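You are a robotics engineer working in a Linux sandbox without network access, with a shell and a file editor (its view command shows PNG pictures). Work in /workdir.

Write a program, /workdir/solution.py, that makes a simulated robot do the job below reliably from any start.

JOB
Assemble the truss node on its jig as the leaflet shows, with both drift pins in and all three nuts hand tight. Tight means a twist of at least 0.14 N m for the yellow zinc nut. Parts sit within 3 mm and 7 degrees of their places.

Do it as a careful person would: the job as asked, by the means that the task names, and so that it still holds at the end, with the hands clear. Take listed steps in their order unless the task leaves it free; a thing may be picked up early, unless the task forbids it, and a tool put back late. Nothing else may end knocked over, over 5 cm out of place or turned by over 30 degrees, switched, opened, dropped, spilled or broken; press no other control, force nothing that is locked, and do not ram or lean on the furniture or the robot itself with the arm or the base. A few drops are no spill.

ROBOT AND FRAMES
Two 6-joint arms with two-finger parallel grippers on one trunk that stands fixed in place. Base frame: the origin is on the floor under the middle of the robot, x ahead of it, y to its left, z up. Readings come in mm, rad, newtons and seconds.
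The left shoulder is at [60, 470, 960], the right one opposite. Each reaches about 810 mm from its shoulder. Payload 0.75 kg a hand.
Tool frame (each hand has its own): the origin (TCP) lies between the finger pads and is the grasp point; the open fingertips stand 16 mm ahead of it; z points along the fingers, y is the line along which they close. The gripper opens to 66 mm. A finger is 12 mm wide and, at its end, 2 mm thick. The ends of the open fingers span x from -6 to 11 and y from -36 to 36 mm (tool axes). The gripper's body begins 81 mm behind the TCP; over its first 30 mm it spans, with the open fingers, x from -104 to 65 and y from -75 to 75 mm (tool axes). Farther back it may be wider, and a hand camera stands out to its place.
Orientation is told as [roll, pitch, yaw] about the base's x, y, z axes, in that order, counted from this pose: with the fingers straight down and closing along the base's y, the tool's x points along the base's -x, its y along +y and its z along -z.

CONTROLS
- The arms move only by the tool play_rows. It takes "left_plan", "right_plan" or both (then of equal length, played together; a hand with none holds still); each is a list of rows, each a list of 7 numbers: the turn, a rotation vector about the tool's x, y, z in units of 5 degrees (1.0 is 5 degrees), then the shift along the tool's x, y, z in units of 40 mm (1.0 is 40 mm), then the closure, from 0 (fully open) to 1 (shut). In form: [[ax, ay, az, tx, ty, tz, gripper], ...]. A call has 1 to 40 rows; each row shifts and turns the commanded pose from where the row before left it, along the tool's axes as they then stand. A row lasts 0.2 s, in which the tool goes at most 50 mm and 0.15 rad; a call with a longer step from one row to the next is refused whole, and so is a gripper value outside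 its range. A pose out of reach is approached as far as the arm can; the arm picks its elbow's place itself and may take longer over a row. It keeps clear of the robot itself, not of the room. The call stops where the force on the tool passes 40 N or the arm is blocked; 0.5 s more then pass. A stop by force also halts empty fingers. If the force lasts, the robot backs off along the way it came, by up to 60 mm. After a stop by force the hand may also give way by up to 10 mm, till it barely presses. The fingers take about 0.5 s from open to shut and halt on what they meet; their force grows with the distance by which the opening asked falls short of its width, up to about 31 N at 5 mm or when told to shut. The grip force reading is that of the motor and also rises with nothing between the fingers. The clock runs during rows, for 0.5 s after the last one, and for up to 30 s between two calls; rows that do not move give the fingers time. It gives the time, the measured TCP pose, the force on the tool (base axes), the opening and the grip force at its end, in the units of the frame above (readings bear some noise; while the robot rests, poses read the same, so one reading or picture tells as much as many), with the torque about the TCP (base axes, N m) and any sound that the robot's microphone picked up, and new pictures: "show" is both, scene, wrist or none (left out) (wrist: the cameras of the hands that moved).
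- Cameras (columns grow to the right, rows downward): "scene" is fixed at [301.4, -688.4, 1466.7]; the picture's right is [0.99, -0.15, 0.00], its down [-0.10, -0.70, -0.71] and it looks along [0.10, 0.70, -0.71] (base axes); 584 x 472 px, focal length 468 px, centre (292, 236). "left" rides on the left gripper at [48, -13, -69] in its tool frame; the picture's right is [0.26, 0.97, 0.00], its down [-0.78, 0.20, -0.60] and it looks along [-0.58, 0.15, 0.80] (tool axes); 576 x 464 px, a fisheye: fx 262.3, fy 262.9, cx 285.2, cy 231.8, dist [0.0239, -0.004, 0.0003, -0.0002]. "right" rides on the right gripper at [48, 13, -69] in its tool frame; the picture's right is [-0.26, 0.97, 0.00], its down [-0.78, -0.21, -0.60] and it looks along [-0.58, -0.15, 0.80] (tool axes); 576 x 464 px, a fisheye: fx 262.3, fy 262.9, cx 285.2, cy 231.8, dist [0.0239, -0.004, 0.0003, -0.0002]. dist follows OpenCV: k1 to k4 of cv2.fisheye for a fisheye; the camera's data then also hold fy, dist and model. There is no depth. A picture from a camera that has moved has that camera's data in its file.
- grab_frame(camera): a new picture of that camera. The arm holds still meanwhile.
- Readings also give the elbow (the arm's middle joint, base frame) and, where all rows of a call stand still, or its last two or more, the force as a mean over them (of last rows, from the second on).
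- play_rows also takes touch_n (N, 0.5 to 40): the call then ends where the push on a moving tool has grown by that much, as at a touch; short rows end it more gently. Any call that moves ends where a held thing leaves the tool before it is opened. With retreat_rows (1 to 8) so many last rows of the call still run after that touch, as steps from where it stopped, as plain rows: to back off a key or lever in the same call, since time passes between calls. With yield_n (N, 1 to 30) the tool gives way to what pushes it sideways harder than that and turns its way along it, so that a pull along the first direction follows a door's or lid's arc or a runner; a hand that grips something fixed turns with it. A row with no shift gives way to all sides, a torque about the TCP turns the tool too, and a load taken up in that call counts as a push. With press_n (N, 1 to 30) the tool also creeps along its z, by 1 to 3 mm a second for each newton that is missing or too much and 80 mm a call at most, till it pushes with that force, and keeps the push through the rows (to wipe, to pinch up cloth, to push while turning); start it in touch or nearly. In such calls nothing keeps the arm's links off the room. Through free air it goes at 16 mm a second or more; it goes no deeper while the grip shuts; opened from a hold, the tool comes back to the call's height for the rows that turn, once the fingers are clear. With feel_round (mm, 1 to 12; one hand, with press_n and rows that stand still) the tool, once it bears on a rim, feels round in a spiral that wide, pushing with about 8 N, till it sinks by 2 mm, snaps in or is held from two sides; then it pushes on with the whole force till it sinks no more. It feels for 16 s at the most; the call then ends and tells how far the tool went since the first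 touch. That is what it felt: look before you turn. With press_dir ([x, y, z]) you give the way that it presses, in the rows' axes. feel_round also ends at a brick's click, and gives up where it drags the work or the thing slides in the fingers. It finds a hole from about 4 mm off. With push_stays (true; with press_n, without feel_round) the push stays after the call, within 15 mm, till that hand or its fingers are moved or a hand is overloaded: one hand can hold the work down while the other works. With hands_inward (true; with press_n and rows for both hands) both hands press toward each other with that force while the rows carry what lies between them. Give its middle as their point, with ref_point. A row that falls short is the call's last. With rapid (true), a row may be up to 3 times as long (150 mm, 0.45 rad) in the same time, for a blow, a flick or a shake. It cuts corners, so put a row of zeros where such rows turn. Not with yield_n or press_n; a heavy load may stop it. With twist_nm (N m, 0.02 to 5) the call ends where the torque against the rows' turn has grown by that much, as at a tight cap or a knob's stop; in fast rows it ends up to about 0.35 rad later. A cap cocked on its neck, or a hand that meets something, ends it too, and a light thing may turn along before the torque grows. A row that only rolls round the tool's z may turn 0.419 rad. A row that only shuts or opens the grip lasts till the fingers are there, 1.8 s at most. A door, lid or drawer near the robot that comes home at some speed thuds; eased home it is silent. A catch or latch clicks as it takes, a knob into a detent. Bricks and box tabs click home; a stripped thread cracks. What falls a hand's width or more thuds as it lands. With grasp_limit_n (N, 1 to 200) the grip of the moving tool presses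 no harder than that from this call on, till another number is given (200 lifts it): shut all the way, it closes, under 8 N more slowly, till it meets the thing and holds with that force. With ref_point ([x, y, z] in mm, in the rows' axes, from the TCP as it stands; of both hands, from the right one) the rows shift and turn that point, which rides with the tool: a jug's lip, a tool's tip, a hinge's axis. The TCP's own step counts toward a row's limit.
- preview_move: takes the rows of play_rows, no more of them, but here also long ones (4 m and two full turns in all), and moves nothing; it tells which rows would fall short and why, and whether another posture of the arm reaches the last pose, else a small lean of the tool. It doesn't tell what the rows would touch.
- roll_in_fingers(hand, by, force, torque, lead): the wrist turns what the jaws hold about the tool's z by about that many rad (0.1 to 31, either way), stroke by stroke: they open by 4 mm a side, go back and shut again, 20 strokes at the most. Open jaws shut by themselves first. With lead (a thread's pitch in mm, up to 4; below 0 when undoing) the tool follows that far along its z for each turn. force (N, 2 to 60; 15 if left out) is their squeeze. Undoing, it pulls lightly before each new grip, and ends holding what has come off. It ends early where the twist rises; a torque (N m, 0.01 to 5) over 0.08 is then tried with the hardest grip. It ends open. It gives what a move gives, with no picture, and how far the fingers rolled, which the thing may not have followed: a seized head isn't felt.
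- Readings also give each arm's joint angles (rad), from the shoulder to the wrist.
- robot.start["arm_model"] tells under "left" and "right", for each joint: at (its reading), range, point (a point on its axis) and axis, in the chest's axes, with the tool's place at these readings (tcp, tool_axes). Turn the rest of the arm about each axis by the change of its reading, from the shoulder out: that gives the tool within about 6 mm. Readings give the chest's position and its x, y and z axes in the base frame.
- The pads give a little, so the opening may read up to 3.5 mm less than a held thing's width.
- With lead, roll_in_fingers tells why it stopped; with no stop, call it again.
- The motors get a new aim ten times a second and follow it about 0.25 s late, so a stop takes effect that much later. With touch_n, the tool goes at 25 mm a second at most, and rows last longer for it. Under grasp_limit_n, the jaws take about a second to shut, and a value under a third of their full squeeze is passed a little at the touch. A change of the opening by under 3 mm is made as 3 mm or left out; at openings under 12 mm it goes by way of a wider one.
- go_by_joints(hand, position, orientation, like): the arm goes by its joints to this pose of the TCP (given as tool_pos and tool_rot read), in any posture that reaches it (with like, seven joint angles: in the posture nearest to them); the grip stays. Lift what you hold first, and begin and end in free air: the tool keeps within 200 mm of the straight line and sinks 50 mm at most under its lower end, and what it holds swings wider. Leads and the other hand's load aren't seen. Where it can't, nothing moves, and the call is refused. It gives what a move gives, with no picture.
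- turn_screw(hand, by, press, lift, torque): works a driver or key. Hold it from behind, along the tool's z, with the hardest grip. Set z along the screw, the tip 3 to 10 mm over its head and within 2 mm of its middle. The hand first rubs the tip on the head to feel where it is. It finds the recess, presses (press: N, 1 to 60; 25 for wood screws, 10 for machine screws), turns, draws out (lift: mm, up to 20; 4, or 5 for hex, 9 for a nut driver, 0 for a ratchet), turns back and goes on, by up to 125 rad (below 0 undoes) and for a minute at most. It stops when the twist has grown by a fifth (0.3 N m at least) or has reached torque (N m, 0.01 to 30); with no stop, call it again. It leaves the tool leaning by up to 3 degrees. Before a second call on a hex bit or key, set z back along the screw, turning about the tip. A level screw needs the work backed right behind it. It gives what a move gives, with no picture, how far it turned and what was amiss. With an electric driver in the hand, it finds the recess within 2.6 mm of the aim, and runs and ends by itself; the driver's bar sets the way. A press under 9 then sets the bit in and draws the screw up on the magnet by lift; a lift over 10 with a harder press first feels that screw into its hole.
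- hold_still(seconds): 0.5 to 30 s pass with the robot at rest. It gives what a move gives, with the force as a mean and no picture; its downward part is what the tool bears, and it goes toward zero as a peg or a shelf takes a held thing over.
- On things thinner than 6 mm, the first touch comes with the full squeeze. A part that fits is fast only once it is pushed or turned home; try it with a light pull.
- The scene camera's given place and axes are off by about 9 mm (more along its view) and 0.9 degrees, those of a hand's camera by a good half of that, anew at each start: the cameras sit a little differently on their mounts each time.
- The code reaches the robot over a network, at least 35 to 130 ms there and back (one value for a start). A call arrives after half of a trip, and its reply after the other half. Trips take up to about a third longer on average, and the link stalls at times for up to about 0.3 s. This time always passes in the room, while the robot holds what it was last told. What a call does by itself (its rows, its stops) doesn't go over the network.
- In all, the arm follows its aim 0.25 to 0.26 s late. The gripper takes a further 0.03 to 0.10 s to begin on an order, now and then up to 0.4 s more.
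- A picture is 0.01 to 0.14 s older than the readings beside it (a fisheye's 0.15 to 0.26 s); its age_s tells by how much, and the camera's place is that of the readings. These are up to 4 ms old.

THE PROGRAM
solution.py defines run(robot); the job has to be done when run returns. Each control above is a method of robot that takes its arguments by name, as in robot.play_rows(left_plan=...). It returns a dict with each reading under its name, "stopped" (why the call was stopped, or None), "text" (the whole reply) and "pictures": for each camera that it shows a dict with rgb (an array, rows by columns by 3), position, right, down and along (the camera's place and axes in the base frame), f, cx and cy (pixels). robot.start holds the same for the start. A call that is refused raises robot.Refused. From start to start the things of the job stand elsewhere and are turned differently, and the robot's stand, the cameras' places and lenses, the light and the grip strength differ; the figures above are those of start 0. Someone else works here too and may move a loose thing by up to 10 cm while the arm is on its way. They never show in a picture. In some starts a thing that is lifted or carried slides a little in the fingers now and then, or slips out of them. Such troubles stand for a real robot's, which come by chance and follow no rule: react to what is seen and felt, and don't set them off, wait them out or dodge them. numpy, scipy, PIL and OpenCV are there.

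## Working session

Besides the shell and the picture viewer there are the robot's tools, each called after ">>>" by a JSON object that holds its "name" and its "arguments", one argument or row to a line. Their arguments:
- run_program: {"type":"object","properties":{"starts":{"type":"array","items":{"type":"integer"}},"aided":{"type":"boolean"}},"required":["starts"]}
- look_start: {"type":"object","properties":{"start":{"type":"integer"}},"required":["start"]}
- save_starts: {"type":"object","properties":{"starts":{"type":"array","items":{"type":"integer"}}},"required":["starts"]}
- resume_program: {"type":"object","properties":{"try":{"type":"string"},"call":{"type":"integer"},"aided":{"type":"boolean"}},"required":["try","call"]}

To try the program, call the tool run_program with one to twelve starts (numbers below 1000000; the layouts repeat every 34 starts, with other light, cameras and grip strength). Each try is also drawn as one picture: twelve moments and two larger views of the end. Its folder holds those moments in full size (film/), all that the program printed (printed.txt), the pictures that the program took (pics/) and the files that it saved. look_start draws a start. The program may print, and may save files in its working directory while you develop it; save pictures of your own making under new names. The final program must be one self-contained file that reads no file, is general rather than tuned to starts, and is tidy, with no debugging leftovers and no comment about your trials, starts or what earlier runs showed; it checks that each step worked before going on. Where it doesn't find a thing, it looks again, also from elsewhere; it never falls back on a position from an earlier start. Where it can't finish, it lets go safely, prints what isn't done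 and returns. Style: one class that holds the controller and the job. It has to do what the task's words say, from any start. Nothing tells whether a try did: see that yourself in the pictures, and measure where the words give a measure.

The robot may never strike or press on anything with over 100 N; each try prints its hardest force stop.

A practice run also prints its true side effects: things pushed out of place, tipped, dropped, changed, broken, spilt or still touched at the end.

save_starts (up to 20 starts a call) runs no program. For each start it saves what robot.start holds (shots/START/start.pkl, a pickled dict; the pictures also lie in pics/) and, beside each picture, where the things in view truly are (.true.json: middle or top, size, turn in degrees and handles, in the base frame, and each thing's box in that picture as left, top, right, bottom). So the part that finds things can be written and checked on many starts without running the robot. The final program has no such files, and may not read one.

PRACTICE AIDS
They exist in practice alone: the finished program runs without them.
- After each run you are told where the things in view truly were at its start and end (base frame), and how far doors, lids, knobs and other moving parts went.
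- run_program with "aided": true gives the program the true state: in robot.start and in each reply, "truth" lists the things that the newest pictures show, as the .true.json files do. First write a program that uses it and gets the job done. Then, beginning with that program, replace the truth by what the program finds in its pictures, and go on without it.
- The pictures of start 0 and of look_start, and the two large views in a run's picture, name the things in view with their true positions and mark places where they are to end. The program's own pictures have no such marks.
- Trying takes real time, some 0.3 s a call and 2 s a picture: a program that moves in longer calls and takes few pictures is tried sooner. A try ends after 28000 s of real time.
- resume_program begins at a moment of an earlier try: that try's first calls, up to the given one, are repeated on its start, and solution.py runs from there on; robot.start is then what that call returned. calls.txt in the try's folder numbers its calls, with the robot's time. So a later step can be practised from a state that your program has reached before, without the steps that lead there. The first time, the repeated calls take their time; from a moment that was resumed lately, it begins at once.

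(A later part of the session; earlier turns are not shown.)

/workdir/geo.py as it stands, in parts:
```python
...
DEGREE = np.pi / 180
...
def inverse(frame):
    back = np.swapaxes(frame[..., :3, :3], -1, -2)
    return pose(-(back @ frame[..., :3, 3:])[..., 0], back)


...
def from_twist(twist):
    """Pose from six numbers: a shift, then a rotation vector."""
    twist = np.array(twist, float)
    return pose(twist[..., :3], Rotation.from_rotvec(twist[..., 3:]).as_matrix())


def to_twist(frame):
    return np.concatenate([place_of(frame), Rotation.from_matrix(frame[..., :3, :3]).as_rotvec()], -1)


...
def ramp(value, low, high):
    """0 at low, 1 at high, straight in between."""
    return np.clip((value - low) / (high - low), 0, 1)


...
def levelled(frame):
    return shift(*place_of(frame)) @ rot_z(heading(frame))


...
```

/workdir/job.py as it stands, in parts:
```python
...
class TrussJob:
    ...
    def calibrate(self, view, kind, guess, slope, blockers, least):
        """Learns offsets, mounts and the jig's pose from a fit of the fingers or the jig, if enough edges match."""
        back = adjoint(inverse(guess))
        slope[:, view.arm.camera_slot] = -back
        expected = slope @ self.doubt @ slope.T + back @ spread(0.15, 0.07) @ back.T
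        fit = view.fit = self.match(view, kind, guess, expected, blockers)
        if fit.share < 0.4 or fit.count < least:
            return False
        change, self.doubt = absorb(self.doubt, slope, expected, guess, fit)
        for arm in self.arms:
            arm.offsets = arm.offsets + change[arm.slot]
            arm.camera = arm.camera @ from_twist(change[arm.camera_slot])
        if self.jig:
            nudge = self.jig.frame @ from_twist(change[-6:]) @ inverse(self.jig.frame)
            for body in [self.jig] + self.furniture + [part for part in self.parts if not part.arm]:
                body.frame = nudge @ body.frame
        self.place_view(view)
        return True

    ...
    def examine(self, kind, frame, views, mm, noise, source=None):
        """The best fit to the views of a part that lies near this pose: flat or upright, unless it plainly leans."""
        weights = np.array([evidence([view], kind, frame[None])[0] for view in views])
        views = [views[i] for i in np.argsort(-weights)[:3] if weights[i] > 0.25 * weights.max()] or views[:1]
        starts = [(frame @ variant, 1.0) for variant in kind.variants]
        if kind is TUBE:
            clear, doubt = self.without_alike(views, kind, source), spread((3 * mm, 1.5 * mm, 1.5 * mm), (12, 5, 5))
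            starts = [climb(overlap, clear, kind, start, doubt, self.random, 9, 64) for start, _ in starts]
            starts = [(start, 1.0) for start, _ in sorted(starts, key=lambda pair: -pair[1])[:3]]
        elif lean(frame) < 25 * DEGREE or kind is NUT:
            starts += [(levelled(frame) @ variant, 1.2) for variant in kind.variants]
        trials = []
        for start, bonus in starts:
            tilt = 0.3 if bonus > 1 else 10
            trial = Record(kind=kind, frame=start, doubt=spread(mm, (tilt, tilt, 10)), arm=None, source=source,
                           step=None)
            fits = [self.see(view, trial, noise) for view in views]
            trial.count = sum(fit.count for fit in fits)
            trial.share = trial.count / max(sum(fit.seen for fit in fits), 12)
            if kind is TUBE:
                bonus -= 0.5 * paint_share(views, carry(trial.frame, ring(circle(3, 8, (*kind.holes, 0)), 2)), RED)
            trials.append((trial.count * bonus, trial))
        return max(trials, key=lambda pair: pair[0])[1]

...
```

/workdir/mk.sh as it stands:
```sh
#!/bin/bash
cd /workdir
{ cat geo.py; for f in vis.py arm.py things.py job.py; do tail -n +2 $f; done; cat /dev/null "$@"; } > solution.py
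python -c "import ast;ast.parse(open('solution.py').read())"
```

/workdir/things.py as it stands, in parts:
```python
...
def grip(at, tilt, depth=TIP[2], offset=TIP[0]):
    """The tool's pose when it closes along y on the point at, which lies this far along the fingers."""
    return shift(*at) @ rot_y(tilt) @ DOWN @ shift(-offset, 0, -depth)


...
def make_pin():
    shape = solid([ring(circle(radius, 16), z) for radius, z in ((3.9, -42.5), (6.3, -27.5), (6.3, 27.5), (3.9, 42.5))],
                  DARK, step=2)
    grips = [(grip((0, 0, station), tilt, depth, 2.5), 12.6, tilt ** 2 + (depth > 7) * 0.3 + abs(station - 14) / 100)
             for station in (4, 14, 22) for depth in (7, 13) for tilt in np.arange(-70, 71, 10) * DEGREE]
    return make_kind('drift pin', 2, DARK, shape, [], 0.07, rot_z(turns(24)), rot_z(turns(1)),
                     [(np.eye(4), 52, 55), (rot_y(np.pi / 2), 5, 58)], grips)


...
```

>>> {"name": "run_program", "arguments": {
  "starts": [0]
}}

```text
start 0: the program ran to its end; ended at 459 s after 240 calls; force stops 0; side effects: none; picture: runs/018_start0/film.png
truly, at the start (base frame, mm): long flat brace middle [318.0, 353.0, 765.0], turned -98.0 degrees; short flat brace middle [402.0, 341.0, 765.0], turned -98.0 degrees; tube strut middle [624.0, 260.0, 757.0], turned 4.0 degrees; drift pin middle [476.0, -295.0, 792.0], turned -95.0 degrees; drift pin middle [469.0, -374.0, 792.0], turned -95.0 degrees; large washer middle [393.0, -269.0, 759.0], turned -95.0 degrees; large washer middle [388.0, -327.0, 759.0], turned -95.0 degrees; large washer middle [383.0, -384.0, 759.0], turned -95.0 degrees; yellow zinc nut middle [495.0, -41.0, 757.0], turned -89.0 degrees; yellow zinc nut middle [626.0, -175.0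, 745.0], turned -173.0 degrees; yellow zinc nut middle [529.0, -93.0, 757.0], turned 176.0 degrees; brace rest middle [402.0, 341.0, 750.0], turned -98.0 degrees; fixings holder middle [390.0, -327.0, 760.0], turned -95.0 degrees
truly, at the end (base frame, mm): long flat brace middle [473.0, 94.0, 780.0], turned 45.0 degrees; short flat brace middle [463.0, -122.0, 780.0], turned 135.0 degrees; tube strut middle [496.0, -20.0, 780.0], turned -91.0 degrees; drift pin middle [519.0, 139.0, 794.0], turned 31.0 degrees; drift pin middle [547.0, -171.0, 794.0], turned -104.0 degrees; large washer middle [393.0, -269.0, 759.0], turned -95.0 degrees; large washer middle [388.0, -327.0, 759.0], turned -95.0 degrees; large washer middle [383.0, -384.0, 759.0], turned -95.0 degrees; yellow zinc nut middle [495.0, -41.0, 757.0], turned -89.0 degrees; yellow zinc nut middle [626.0, -175.0, 745.0], turned -173.0 degrees; yellow zinc nut middle [529.0, -93.0, 757.0], turned 176.0 degrees; brace rest middle [402.0, 341.0, 750.0], turned -98.0 degrees; fixings holder middle [390.0, -327.0, 760.0], turned -95.0 degrees
right drift pin: the drift pin isn't where it was
right drift pin: the drift pin isn't where it was
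not done right drift pin
```

```bash
cd /workdir && python show.py 018 28 -q | cut -c1-190
```

```text
   parts [('long brace', [320.0, 352.0, 765.0], np.float32(0.98)), ('short brace', [404.0, 340.0, 765.0], np.float32(0.93)), ('washer', [395.0, -269.0, 761.0], np.float32(0.89)), ('washer', 
== tube strut call 28 index 28
   plan tube strut held False left cost 15.59 -> tube strut [135.   0.  40.] toolz [ 0.29  0.37 -0.88] took 0.4
   jig v33 share 0.90 n 47 change [0. 0. 0.] [0. 0. 0.]
   inspect tube strut v33 share 0.63 n 137 change [ 0.65 -0.45 -0.32] at [626.15 258.66 756.84] onjig [264.41 279.29  17.01] yaw 94.3 lean 0.2
   plan tube strut held False left cost 16.42 -> tube strut [135.   0.  40.] toolz [ 0.29  0.37 -0.88] took 0.3
   jig v42 share 0.18 n 1 change [0. 0. 0.] [0. 0. 0.]
   held tube strut v42 share 0.66 n 134 change [-0.72  1.06 -0.24] [7.45 0.25 0.87] w 33.9
   plan tube strut held True left cost 5.89 -> tube strut [135.   0.  40.] toolz [ 0.33 -0.44 -0.83] took 0.2
   jig v47 share 0.66 n 214 change [-0.37 -0.22  1.75] [-0.02  0.21  0.22]
   held tube strut v47 share 0.69 n 140 change [ 0.02  0.04 -0.01] [ 0.08 -0.04 -0.  ] w 33.9
   jig v49 share 0.63 n 191 change [ 0.07  0.09 -0.36] [ 0.02 -0.01 -0.04]
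   held tube strut v49 share 0.66 n 134 change [0.01 0.01 0.04] [ 0.01 -0.05  0.01] w 33.9
   jig v60 share 0.63 n 272 change [-0.44 -0.08  0.03] [0.07 0.07 0.01]
   inspect tube strut v60 share 0.68 n 127 change [ 1.03 -0.63 -0.53] at [497.75 -21.25 779.48] onjig [136.02  -0.61  39.47] yaw -0.7 lean 0.4
== long brace call 60 index 60
   plan long brace held False left cost 0.62 -> long brace [113.14 113.14  40.  ] toolz [ 0.01  0.09 -1.  ] took 0.0
   jig v63 share 0.52 n 299 change [ 0.17 -0.28  0.12] [ 0.08 -0.04 -0.15]
   inspect long brace v63 share 0.98 n 177 change [ 0.66  1.1  -0.82] at [320.62 352.88 764.49] onjig [-41.25 373.44  24.71] yaw 81.7 lean 0.2
   plan long brace held False left cost 0.63 -> long brace [113.14 113.14  40.  ] toolz [ 0.01  0.09 -1.  ] took 0.0
   jig v69 share 0.57 n 283 change [ 0.11 -0.12 -0.23] [ 0.03 -0.01 -0.1 ]
   held long brace v69 share 0.84 n 142 change [-0.62 -0.24 -0.03] [-0.62 -0.16 -0.01] w 39.7
   plan long brace held True left cost 0.51 -> long brace [113.14 113.14  40.  ] toolz [ 0.1   0.01 -1.  ] took 0.0
   jig v73 share 0.60 n 108 change [ 0.86  0.05 -0.22] [-0.03  0.02  0.19]
   held long brace v73 share 0.92 n 156 change [-0.03 -0.1  -0.16] [-0.15  0.15 -0.03] w 39.7
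   jig v75 share 0.65 n 112 change [ 0.06 -0.02 -0.2 ] [ 0.03 -0.04  0.03]
   held long brace v75 share 0.90 n 151 change [0.11 0.01 0.01] [-0.   -0.04  0.02] w 39.7
   jig v84 share 0.61 n 170 change [ 0.44  0.02 -0.21] [ 0.01 -0.06  0.  ]
   inspect long brace v84 share 0.98 n 168 change [-0.28  0.58  0.39] at [474.71  92.92 780.34] onjig [112.86 113.72  40.39] yaw -135.0 lean 0.1
== short brace call 84 index 84
   plan short brace held False left cost 3.30 -> None [ 0.   30.   55.95] toolz [-0.09  0.02 -1.  ] took 0.5
   jig v88 share 0.43 n 245 change [-0.03  0.65 -0.58] [-0.1  -0.13 -0.15]
   inspect short brace v88 share 0.89 n 146 change [0.52 0.91 0.35] at [404.62 340.6  765.25] onjig [ 42.6  361.42  25.47] yaw 81.7 lean 0.2
   plan short brace held False left cost 3.29 -> None [ 0.   30.   55.95] toolz [ 0.  0. -1.] took 0.2
   jig v95 share 0.31 n 142 change [0. 0. 0.] [0. 0. 0.]
   held short brace v95 share 0.67 n 110 change [-0.78 -0.19 -0.3 ] [-0.49  0.01 -0.04] w 39.7
   plan short brace held True left cost 2.94 -> None [ 0.   30.   55.95] toolz [ 0.    0.01 -1.  ] took 0.2
   jig v98 share 0.67 n 244 change [ 0.65 -0.1   1.93] [0.19 0.13 0.03]
   held short brace v98 share 0.79 n 130 change [ 0.01 -0.06 -0.16] [-0.17  0.09  0.01] w 39.7
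   jig v105 share 0.69 n 392 change [-0.48  0.03  0.1 ] [-0.03 -0.09  0.05]
   inspect short brace v105 share 0.96 n 157 change [ 0.78 -1.34  0.14] at [362.64   7.88 796.12] onjig [ 0.78 28.66 56.09] yaw 90.0 lean 0.1
== short brace call 105 index 105
   plan short brace held False right cost 0.41 -> short brace [ 102.53 -102.53   40.  ] toolz [ 0.  0. -1.] took 0.0
   jig v110 share 0.57 n 218 change [-0.02  0.11 -0.68] [-0.12 -0.13 -0.05]
   inspect short brace v110 share 1.00 n 157 change [-0.2   0.58  0.22] at [362.44   8.45 796.34] onjig [ 0.54 29.16 56.31] yaw 89.8 lean 0.2
   plan short brace held False right cost 0.41 -> short brace [ 102.53 -102.53   40.  ] toolz [ 0.    0.08 -1.  ] took 0.0
   jig v117 share 0.62 n 136 change [ 0.67 -0.   -0.25] [-0.2  -0.04  0.01]
   held short brace v117 share 0.89 n 132 change [-0.48  0.36 -1.04] [ 0.64  0.37 -0.1 ] w 39.7
   plan short brace held True right cost 0.06 -> short brace [ 102.53 -102.53   40.  ] toolz [ 0.09  0.01 -1.  ] took 0.0
   jig v120 share 0.54 n 81 change [0.05 0.4  0.93] [-0.08 -0.03 -0.  ]
   held short brace v120 share 0.90 n 132 change [-0.15 -0.09  0.12] [-0.05  0.08  0.02] w 39.7
   jig v122 share 0.56 n 86 change [ 0.04 -0.07  0.1 ] [-0.04 -0.01 -0.07]
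   held short brace v122 share 0.90 n 132 change [-0.01 -0.01  0.  ] [-0.1  -0.03 -0.03] w 39.7
   jig v130 share 0.61 n 158 change [-0.18 -0.02  0.23] [ 0.   -0.   -0.13]
   inspect short brace v130 share 0.94 n 129 change [-0.38  0.53  0.94] at [ 464.01 -122.67  781.06] onjig [ 102.17 -102.01   40.94] yaw -44.7 lean 0.0
== left drift pin call 130 index 130
   plan drift pin held False right cost 3.11 -> left drift pin [159.15 159.11  54.51] toolz [ 0.38 -0.78 -0.5 ] took 1.5
   jig v133 share 0.00 n 0 change [0. 0. 0.] [0. 0. 0.]
   inspect drift pin v133 share 0.88 n 55 change [-2.77  1.33  0.9 ] at [ 475.93 -295.47  793.31] onjig [ 114.21 -274.83   53.06] yaw 38.1 lean 0.0
   plan drift pin held False right cost 3.11 -> left drift pin [159.15 159.11  54.51] toolz [ 0.34 -0.8  -0.5 ] took 1.0
   jig v139 share 0.00 n 0 change [0. 0. 0.] [0. 0. 0.]
   held drift pin v139 share 0.82 n 72 change [0.88 0.24 0.09] [-0.17 -1.43 -0.46] w 11.9
   plan drift pin held True right cost 1.60 -> left drift pin [159.15 159.11  54.51] toolz [-0.23 -0.82 -0.52] took 0.0
   jig v143 share 0.94 n 18 change [0. 0. 0.] [0. 0. 0.]
   held drift pin v143 share 0.92 n 81 change [-0.27 -0.27  0.34] [-1.27  0.33 -0.5 ] w 11.9
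   jig v145 share 0.65 n 21 change [0. 0. 0.] [0. 0. 0.]
   held drift pin v145 share 0.87 n 76 change [-0.25 -0.16  0.23] [-0.52  0.4  -0.23] w 11.9
   jig v155 share 0.69 n 17 change [0. 0. 0.] [0. 0. 0.]
   inspect drift pin v155 share 1.00 n 61 change [ 1.27 -0.96 -0.86] at [522.49 137.48 793.56] onjig [160.47 158.17  53.66] yaw 160.1 lean 0.0
== right drift pin call 155 index 155
   plan drift pin held False right cost 0.00 -> right drift pin [ 137.93 -137.9    54.51] toolz [-0. -0. -1.] took 0.3
   jig v158 share 0.53 n 27 change [0. 0. 0.] [0. 0. 0.]
   inspect drift pin v158 share 0.75 n 66 change [10.33 -1.12  7.52] at [ 479.67 -375.7   802.67] onjig [ 118.01 -355.06   62.36] yaw 128.5 lean 31.3
   plan drift pin held False right cost 0.17 -> right drift pin [ 137.93 -137.9    54.51] toolz [ 0.36 -0.04 -0.93] took 0.3
   jig v164 share 0.74 n 44 change [0. 0. 0.] [0. 0. 0.]
   held drift pin v164 share 0.23 n 17 change [ 0. -0. -0.] [ 0. -0. -0.] w 11.9
   plan drift pin held True right cost 0.02 -> right drift pin [ 137.93 -137.9    54.51] toolz [ 0.12  0.12 -0.98] took 0.0
   jig v167 share 0.61 n 111 change [-0.71 -0.07  0.49] [ 0.01 -0.09  0.05]
   held drift pin v167 share 0.31 n 30 change [ 0. -0. -0.] [ 0. -0. -0.] w 11.9
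   jig v169 share 0.59 n 71 change [ 0.04  0.02 -0.22] [ 0.03 -0.03 -0.01]
   held drift pin v169 share 0.39 n 36 change [4.62 1.05 0.17] [ 2.7  18.35  0.99] w 11.9
   jig v173 share 0.59 n 105 change [0.19 0.04 0.08] [-0.05  0.05  0.04]
   held drift pin v173 share 0.44 n 41 change [-0.21  0.16  0.58] [-0.22  4.73 -0.54] w 12.2
   jig v178 share 0.60 n 98 change [-0.41 -0.   -0.  ] [-0.03 -0.02  0.02]
   held drift pin v178 share 0.47 n 45 change [0.01 0.09 1.38] [-0.42  6.23 -0.76] w 12.2
   jig v182 share 0.63 n 104 change [-1.07 -0.31 -0.45] [-0.02 -0.11  0.03]
   held drift pin v182 share 0.48 n 45 change [0.08 0.06 0.51] [-0.1   5.69 -0.3 ] w 12.2
   jig v190 share 0.56 n 97 change [-2.89 -0.25 -1.05] [-0.06 -0.33  0.03]
   inspect drift pin v190 share 0.66 n 42 change [ 8.32 -2.25 -0.23] at [ 513.   -162.35  795.61] onjig [ 168.33 -146.22   59.17] yaw 137.7 lean 0.0
== right drift pin call 190 index 190
   plan drift pin held False right cost 0.04 -> right drift pin [ 170.86 -146.94   62.03] toolz [ 0.25 -0.07 -1.04] took 0.4
   jig v193 share 0.13 n 26 change [0. 0. 0.] [0. 0. 0.]
   inspect drift pin v193 share 0.73 n 45 change [-9.3   2.35  0.93] at [ 503.7  -160.    796.54] onjig [ 157.97 -143.81   60.16] yaw 139.5 lean 0.0
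   plan drift pin held False right cost 0.00 -> right drift pin [ 170.86 -146.94   62.03] toolz [ 0.  0. -1.] took 0.3
   jig v196 share 0.16 n 41 change [0. 0. 0.] [0. 0. 0.]
   inspect drift pin v196 share 0.48 n 30 change [-0.38 -0.03  0.52] at [ 503.32 -160.03  797.06] onjig [ 157.55 -143.85   60.71] yaw 139.6 lean 0.0
   plan drift pin held False right cost 0.00 -> right drift pin [ 170.86 -146.94   62.03] toolz [ 0. -0. -1.] took 0.3
   jig v203 share 0.28 n 56 change [0. 0. 0.] [0. 0. 0.]
   held drift pin v203 share 0.26 n 23 change [-0. -0.  0.] [0. 0. 0.] w 11.9
   plan drift pin held True right cost 0.00 -> right drift pin [ 170.86 -146.94   62.03] toolz [-0.   -0.01 -1.  ] took 0.0
   jig v206 share 0.26 n 77 change [0. 0. 0.] [0. 0. 0.]
   held drift pin v206 share 0.36 n 32 change [ 0.14  0.49 -1.44] [ 0.56 -0.3  -0.25] w 11.9
   jig v208 share 0.17 n 32 change [0. 0. 0.] [0. 0. 0.]
   held drift pin v208 share 0.28 n 24 change [-0. -0.  0.] [0. 0. 0.] w 11.9
   jig v219 share 0.17 n 28 change [0. 0. 0.] [0. 0. 0.]
   inspect drift pin v219 share 0.19 n 20 change [0. 0. 0.] at [ 552.   -172.4   806.32] onjig [ 211.78 -156.54   70.59] yaw 143.5 lean 0.0
== right drift pin call 219 index 219
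   jig v222 share 0.21 n 40 change [0. 0. 0.] [0. 0. 0.]
   jig v225 share 0.35 n 120 change [0. 0. 0.] [0. 0. 0.]
   parts [('long brace', [488.0, 97.0, 783.0], np.float32(0.98)), ('short brace', [476.0, -126.0, 784.0], np.float32(0.93)), ('washer', [398.0, -277.0, 762.0], np.float32(0.89)), ('washer', 
== right drift pin call 225 index 225
   plan drift pin held False right cost 0.03 -> right drift pin [ 170.86 -146.94   62.03] toolz [ 0.15  0.08 -0.98] took 0.3
   jig v228 share 0.37 n 46 change [0. 0. 0.] [0. 0. 0.]
   inspect drift pin v228 share 0.39 n 41 change [-1.19 -0.93  1.5 ] at [ 551.95 -173.63  797.42] onjig [ 211.73 -157.81   61.1 ] yaw -0.2 lean 0.0
== right drift pin call 228 index 228
   jig v231 share 0.23 n 44 change [0. 0. 0.] [0. 0. 0.]
   jig v234 share 0.33 n 112 change [0. 0. 0.] [0. 0. 0.]
   parts [('long brace', [488.0, 97.0, 783.0], np.float32(0.98)), ('short brace', [476.0, -126.0, 784.0], np.float32(0.93)), ('washer', [398.0, -277.0, 762.0], np.float32(0.89)), ('washer', 
```

View /workdir/runs/018_start0/film.png

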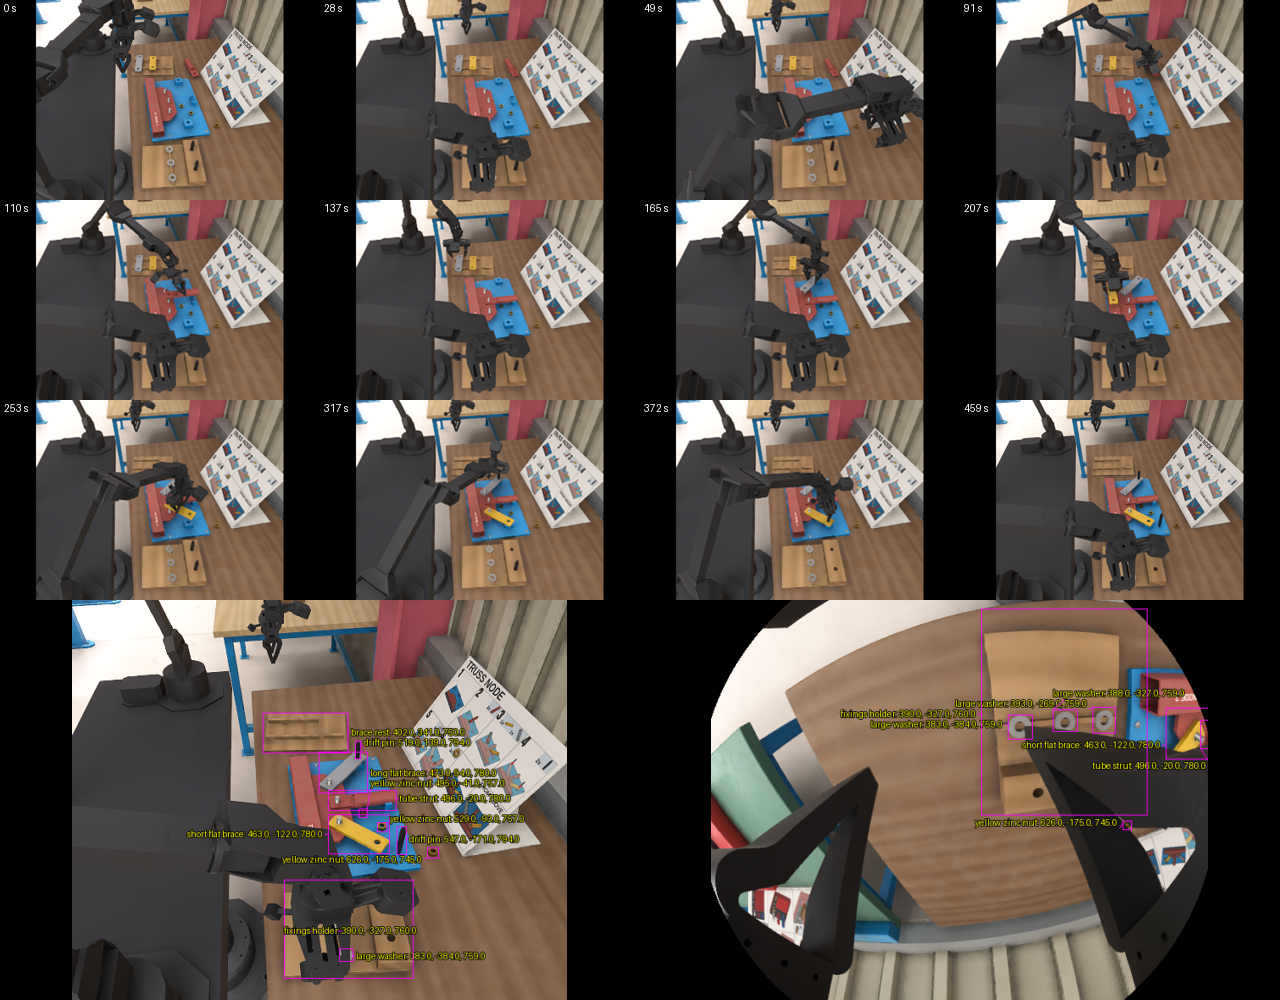

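```bash
cd /workdir && python - <<'EOF'
s=open('job.py').read()
s=s.replace("nudge = self.jig.frame @ from_twist(change[-6:]) @ inverse(self.jig.frame)","nudge = from_twist(to_twist(self.jig.frame @ from_twist(change[-6:]) @ inverse(self.jig.frame)))")
s=s.replace("trials.append((trial.count * bonus, trial))","trials.append((trial.count * trial.share ** 2 * bonus, trial))")
s=s.replace("starts += [(levelled(frame) @ variant, 1.2)","starts += [(levelled(frame) @ variant, 1.5)")
s=s.replace("bonus -= 0.5 * paint_share","bonus -= 0.7 * paint_share")
open('job.py','w').write(s)
s=open('things.py').read()
s=s.replace('''    grips = [(grip((0, 0, station), tilt, depth, 2.5), 12.6, tilt ** 2 + (depth > 7) * 0.3 + abs(station - 14) / 100)
''','''    end_on = 35 * DEGREE  # at this tilt the hand's camera looks along the pin
    grips = [(grip((0, 0, station), tilt, depth, 2.5), 12.6,
              (tilt + 0.4) ** 2 + 2 * ramp(abs(tilt - end_on), 0.7, 0.2) + (depth > 7) * 0.3 + abs(station - 14) / 100)
''')
open('things.py','w').write(s)
EOF
./mk.sh dev.py; python show.py 018 28 130 | grep -E "go |==" | cut -c1-120
```

```text
== tube strut call 28 index 28
   go pick miss [ 0.01  0.27 -0.43] turn [-0.11  0.16  0.12] z 783.3
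   go settle miss [1.28 0.43 1.32] turn [-0.18 -0.1  -0.28] z 773.3
   go settle miss [-3.08  2.04 -4.81] turn [0.44 0.2  0.42] z 773.3
   go settle miss [-1.51  1.32 -1.66] turn [0.14 0.26 0.32] z 773.3
   go settle miss [ 0.37 -1.51  1.84] turn [ 0.02 -0.03 -0.06] z 773.3
   go pick miss [-0.93  0.11  1.41] turn [ 0.13 -0.09  0.23] z 761.3
   go place miss [ 1.32  0.45 -0.1 ] turn [0.   0.14 0.24] z 814.1
   go settle miss [1.02 0.67 0.72] turn [ 0.01  0.15 -0.07] z 811.1
   go settle miss [ 0.59  0.99 -0.77] turn [ 0.06  0.13 -0.01] z 811.1
   go settle miss [ 0.38  1.01 -1.11] turn [ 0.11  0.06 -0.15] z 811.1
   go settle miss [-1.01  0.19 -1.15] turn [ 0.18 -0.1  -0.13] z 811.1
   go place miss [-0.01 -1.62  0.61] turn [-0.26 -0.13 -0.04] z 800.1
   go place miss [ 1.18 -1.16  2.25] turn [-0.26  0.14 -0.25] z 784.1
   go place miss [ 1.21 -0.99  1.59] turn [-0.27  0.33  0.46] z 784.1
   go release miss [ 0.32 -0.5   1.57] turn [ 0.2  -0.28  0.29] z 830.7
== long brace call 60 index 60
   go pick miss [ 0.36 -0.06 -0.1 ] turn [ 0.09 -0.21 -0.11] z 796.4
   go settle miss [0.33 0.37 0.49] turn [-0.11 -0.18 -0.13] z 786.4
   go pick miss [-0.46  0.83  0.  ] turn [ 0.21  0.37 -0.  ] z 774.4
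   go lift miss [-0.77  0.99 -0.58] turn [ 0.22  0.14 -0.14] z 809.3
   go place miss [ 0.54 -0.39 -1.29] turn [-0.12  0.05 -0.26] z 818.2
   go settle miss [ 1.02 -0.77  5.55] turn [ 0.43 -0.04 -0.14] z 815.2
   go settle miss [-0.06 -0.18 -0.45] turn [ 0.14  0.05 -0.22] z 815.2
   go place miss [-0.15 -0.19  0.04] turn [ 0.03  0.05 -0.24] z 804.2
   go place miss [-0.47  0.53  1.86] turn [ 0.    0.07 -0.05] z 788.2
   go place miss [-0.37  0.43  1.93] turn [ 0.02  0.07 -0.05] z 788.2
   go release miss [0.15 0.19 2.87] turn [ 0.52 -0.01  0.26] z 835.2
== short brace call 84 index 84
   go pick miss [0.33 1.2  0.95] turn [ 0.14  0.1  -0.07] z 799.8
   go settle miss [-1.37 -1.23 -0.31] turn [-0.12 -0.23 -0.14] z 789.8
   go settle miss [-0.83 -0.3  -0.12] turn [ 0.11 -0.11 -0.23] z 789.8
   go pick miss [0.16 0.15 0.19] turn [-0.16  0.02  0.04] z 777.8
   go lift miss [ 2.43 -0.55  1.42] turn [-0.25  0.02 -0.28] z 812.7
   go place miss [-0.77  0.29  1.15] turn [0.29 0.26 0.11] z 814.3
   go place miss [-0.45 -0.09  2.02] turn [-0.04 -0.04  0.06] z 806.8
   go place miss [ 0.4  -1.31  1.52] turn [-0.21 -0.28  0.01] z 806.8
   go release miss [ 1.55 -0.5   2.29] turn [-0.42 -0.42 -0.  ] z 853.3
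== short brace call 105 index 105
   go pick miss [1.33 0.43 1.8 ] turn [0.37 0.03 0.01] z 831.6
   go settle miss [ 0.56 -1.24 -1.47] turn [0.1  0.03 0.09] z 821.6
   go settle miss [ 0.15 -0.16 -0.32] turn [-0.2   0.11 -0.05] z 821.6
   go pick miss [0.52 0.14 0.93] turn [-0.17  0.19 -0.21] z 809.6
   go lift miss [-0.01  1.31  1.37] turn [ 0.08 -0.23 -0.22] z 844.6
   go place miss [ 0.86 -0.33  0.01] turn [-0.18 -0.09  0.27] z 821.8
   go settle miss [-0.24 -0.09 -0.07] turn [ 0.15  0.06 -0.21] z 818.8
   go place miss [0.12 0.53 0.97] turn [ 0.16  0.11 -0.17] z 807.8
   go place miss [-0.04  0.05  2.03] turn [ 0.2   0.07 -0.09] z 791.8
   go place miss [-0.01  0.05  1.85] turn [ 0.11  0.04 -0.05] z 791.8
   go release miss [-1.47  0.51 -0.45] turn [-0.05  0.19 -0.58] z 838.3
== left drift pin call 130 index 130
```

>>> {"name": "run_program", "arguments": {
  "starts": [0,20,11]
}}

```text
start 0: the program ran to its end; ended at 865 s after 466 calls; force stops 0; side effects: none; picture: runs/019_start0/film.png
truly, at the start (base frame, mm): long flat brace middle [318.0, 353.0, 765.0], turned -98.0 degrees; short flat brace middle [402.0, 341.0, 765.0], turned -98.0 degrees; tube strut middle [624.0, 260.0, 757.0], turned 4.0 degrees; drift pin middle [476.0, -295.0, 792.0], turned -95.0 degrees; drift pin middle [469.0, -374.0, 792.0], turned -95.0 degrees; large washer middle [393.0, -269.0, 759.0], turned -95.0 degrees; large washer middle [388.0, -327.0, 759.0], turned -95.0 degrees; large washer middle [383.0, -384.0, 759.0], turned -95.0 degrees; yellow zinc nut middle [495.0, -41.0, 757.0], turned -89.0 degrees; yellow zinc nut middle [626.0, -175.0, 745.0], turned -173.0 degrees; yellow zinc nut middle [529.0, -93.0, 757.0], turned 176.0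 degrees; brace rest middle [402.0, 341.0, 750.0], turned -98.0 degrees; fixings holder middle [390.0, -327.0, 760.0], turned -95.0 degrees
truly, at the end (base frame, mm): long flat brace middle [473.0, 93.0, 780.0], turned 45.0 degrees; short flat brace middle [462.0, -123.0, 780.0], turned 135.0 degrees; tube strut middle [495.0, -20.0, 780.0], turned -89.0 degrees; drift pin middle [519.0, 138.0, 795.0], turned 17.0 degrees; drift pin middle [498.0, -158.0, 794.0], turned -42.0 degrees; large washer middle [436.0, -20.0, 786.0], turned -64.0 degrees; large washer middle [428.0, 47.0, 785.0], turned -127.0 degrees; large washer middle [428.0, 47.0, 788.0], turned -99.0 degrees; yellow zinc nut middle [495.0, -41.0, 757.0], turned -89.0 degrees; yellow zinc nut middle [626.0, -175.0, 745.0], turned -173.0 degrees; yellow zinc nut middle [529.0, -93.0, 757.0], turned 176.0 degrees; brace rest middle [402.0, 341.0, 750.0], turned -98.0 degrees; fixings holder middle [391.0, -327.0, 760.0], turned -96.0 degrees
right drift pin: the drift pin wasn't seen clearly
left washer: the washer isn't where it was
left washer: the washer isn't where it was
not done left washer

start 20: the program ran to its end; ended at 78 s after 34 calls; force stops 0; side effects: none; picture: runs/019_start20/film.png
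truly, at the start (base frame, mm): long flat brace middle [327.0, 325.0, 765.0], turned -92.0 degrees; short flat brace middle [411.0, 322.0, 765.0], turned -92.0 degrees; tube strut middle [743.0, 314.0, 757.0], turned 106.0 degrees; drift pin middle [569.0, -337.0, 792.0], turned -97.0 degrees; drift pin middle [560.0, -416.0, 792.0], turned -97.0 degrees; large washer middle [487.0, -309.0, 759.0], turned -97.0 degrees; large washer middle [480.0, -367.0, 759.0], turned -97.0 degrees; large washer middle [474.0, -424.0, 759.0], turned -97.0 degrees; yellow zinc nut middle [618.0, -179.0, 745.0], turned 59.0 degrees; yellow zinc nut middle [496.0, -229.0, 745.0], turned 179.0 degrees; yellow zinc nut middle [370.0, -408.0, 755.0], turned 47.0 degrees; fixings holder middle [483.0, -367.0, 760.0], turned -97.0 degrees; brace rest middle [411.0, 322.0, 750.0], turned -92.0 degrees
truly, at the end (base frame, mm): long flat brace middle [327.0, 325.0, 765.0], turned -92.0 degrees; short flat brace middle [411.0, 322.0, 765.0], turned -92.0 degrees; tube strut middle [743.0, 314.0, 757.0], turned 106.0 degrees; drift pin middle [569.0, -337.0, 792.0], turned -97.0 degrees; drift pin middle [560.0, -416.0, 792.0], turned -97.0 degrees; large washer middle [487.0, -309.0, 759.0], turned -97.0 degrees; large washer middle [480.0, -367.0, 759.0], turned -97.0 degrees; large washer middle [474.0, -424.0, 759.0], turned -97.0 degrees; yellow zinc nut middle [618.0, -179.0, 745.0], turned 59.0 degrees; yellow zinc nut middle [496.0, -229.0, 745.0], turned 179.0 degrees; yellow zinc nut middle [370.0, -408.0, 755.0], turned 47.0 degrees; brace rest middle [411.0, 322.0, 750.0], turned -92.0 degrees; fixings holder middle [483.0, -367.0, 760.0], turned -97.0 degrees
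tube strut: no grip was found for the tube strut
tube strut: no grip was found for the tube strut
tube strut: no grip was found for the tube strut
tube strut: no grip was found for the tube strut
tube strut: no grip was found for the tube strut
not done tube strut

start 11: the program ran to its end; ended at 78 s after 34 calls; force stops 0; side effects: none; picture: runs/019_start11/film.png
truly, at the start (base frame, mm): long flat brace middle [460.0, 472.0, 765.0], turned -95.0 degrees; short flat brace middle [544.0, 465.0, 765.0], turned -95.0 degrees; tube strut middle [682.0, 385.0, 757.0], turned -176.0 degrees; drift pin middle [626.0, -122.0, 792.0], turned -89.0 degrees; drift pin middle [628.0, -202.0, 792.0], turned -89.0 degrees; large washer middle [540.0, -106.0, 759.0], turned -89.0 degrees; large washer middle [542.0, -164.0, 759.0], turned -89.0 degrees; large washer middle [543.0, -222.0, 759.0], turned -89.0 degrees; yellow zinc nut middle [332.0, 82.0, 745.0], turned -143.0 degrees; yellow zinc nut middle [627.0, -299.0, 745.0], turned -43.0 degrees; yellow zinc nut middle [368.0, -119.0, 745.0], turned -121.0 degrees; brace rest middle [544.0, 465.0, 750.0], turned -95.0 degrees; truss node leaflet middle [839.0, 137.0, 873.0], turned -92.0 degrees
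truly, at the end (base frame, mm): long flat brace middle [460.0, 472.0, 765.0], turned -95.0 degrees; short flat brace middle [544.0, 465.0, 765.0], turned -95.0 degrees; tube strut middle [682.0, 385.0, 757.0], turned -176.0 degrees; drift pin middle [626.0, -122.0, 792.0], turned -89.0 degrees; drift pin middle [628.0, -202.0, 792.0], turned -89.0 degrees; large washer middle [540.0, -106.0, 759.0], turned -89.0 degrees; large washer middle [542.0, -164.0, 759.0], turned -89.0 degrees; large washer middle [543.0, -222.0, 759.0], turned -89.0 degrees; yellow zinc nut middle [332.0, 82.0, 745.0], turned -143.0 degrees; yellow zinc nut middle [627.0, -299.0, 745.0], turned -43.0 degrees; yellow zinc nut middle [368.0, -119.0, 745.0], turned -121.0 degrees; brace rest middle [544.0, 465.0, 750.0], turned -95.0 degrees; fixings holder middle [544.0, -164.0, 760.0], turned -89.0 degrees
tube strut: no grip was found for the tube strut
tube strut: no grip was found for the tube strut
tube strut: no grip was found for the tube strut
tube strut: no grip was found for the tube strut
tube strut: no grip was found for the tube strut
not done tube strut
```

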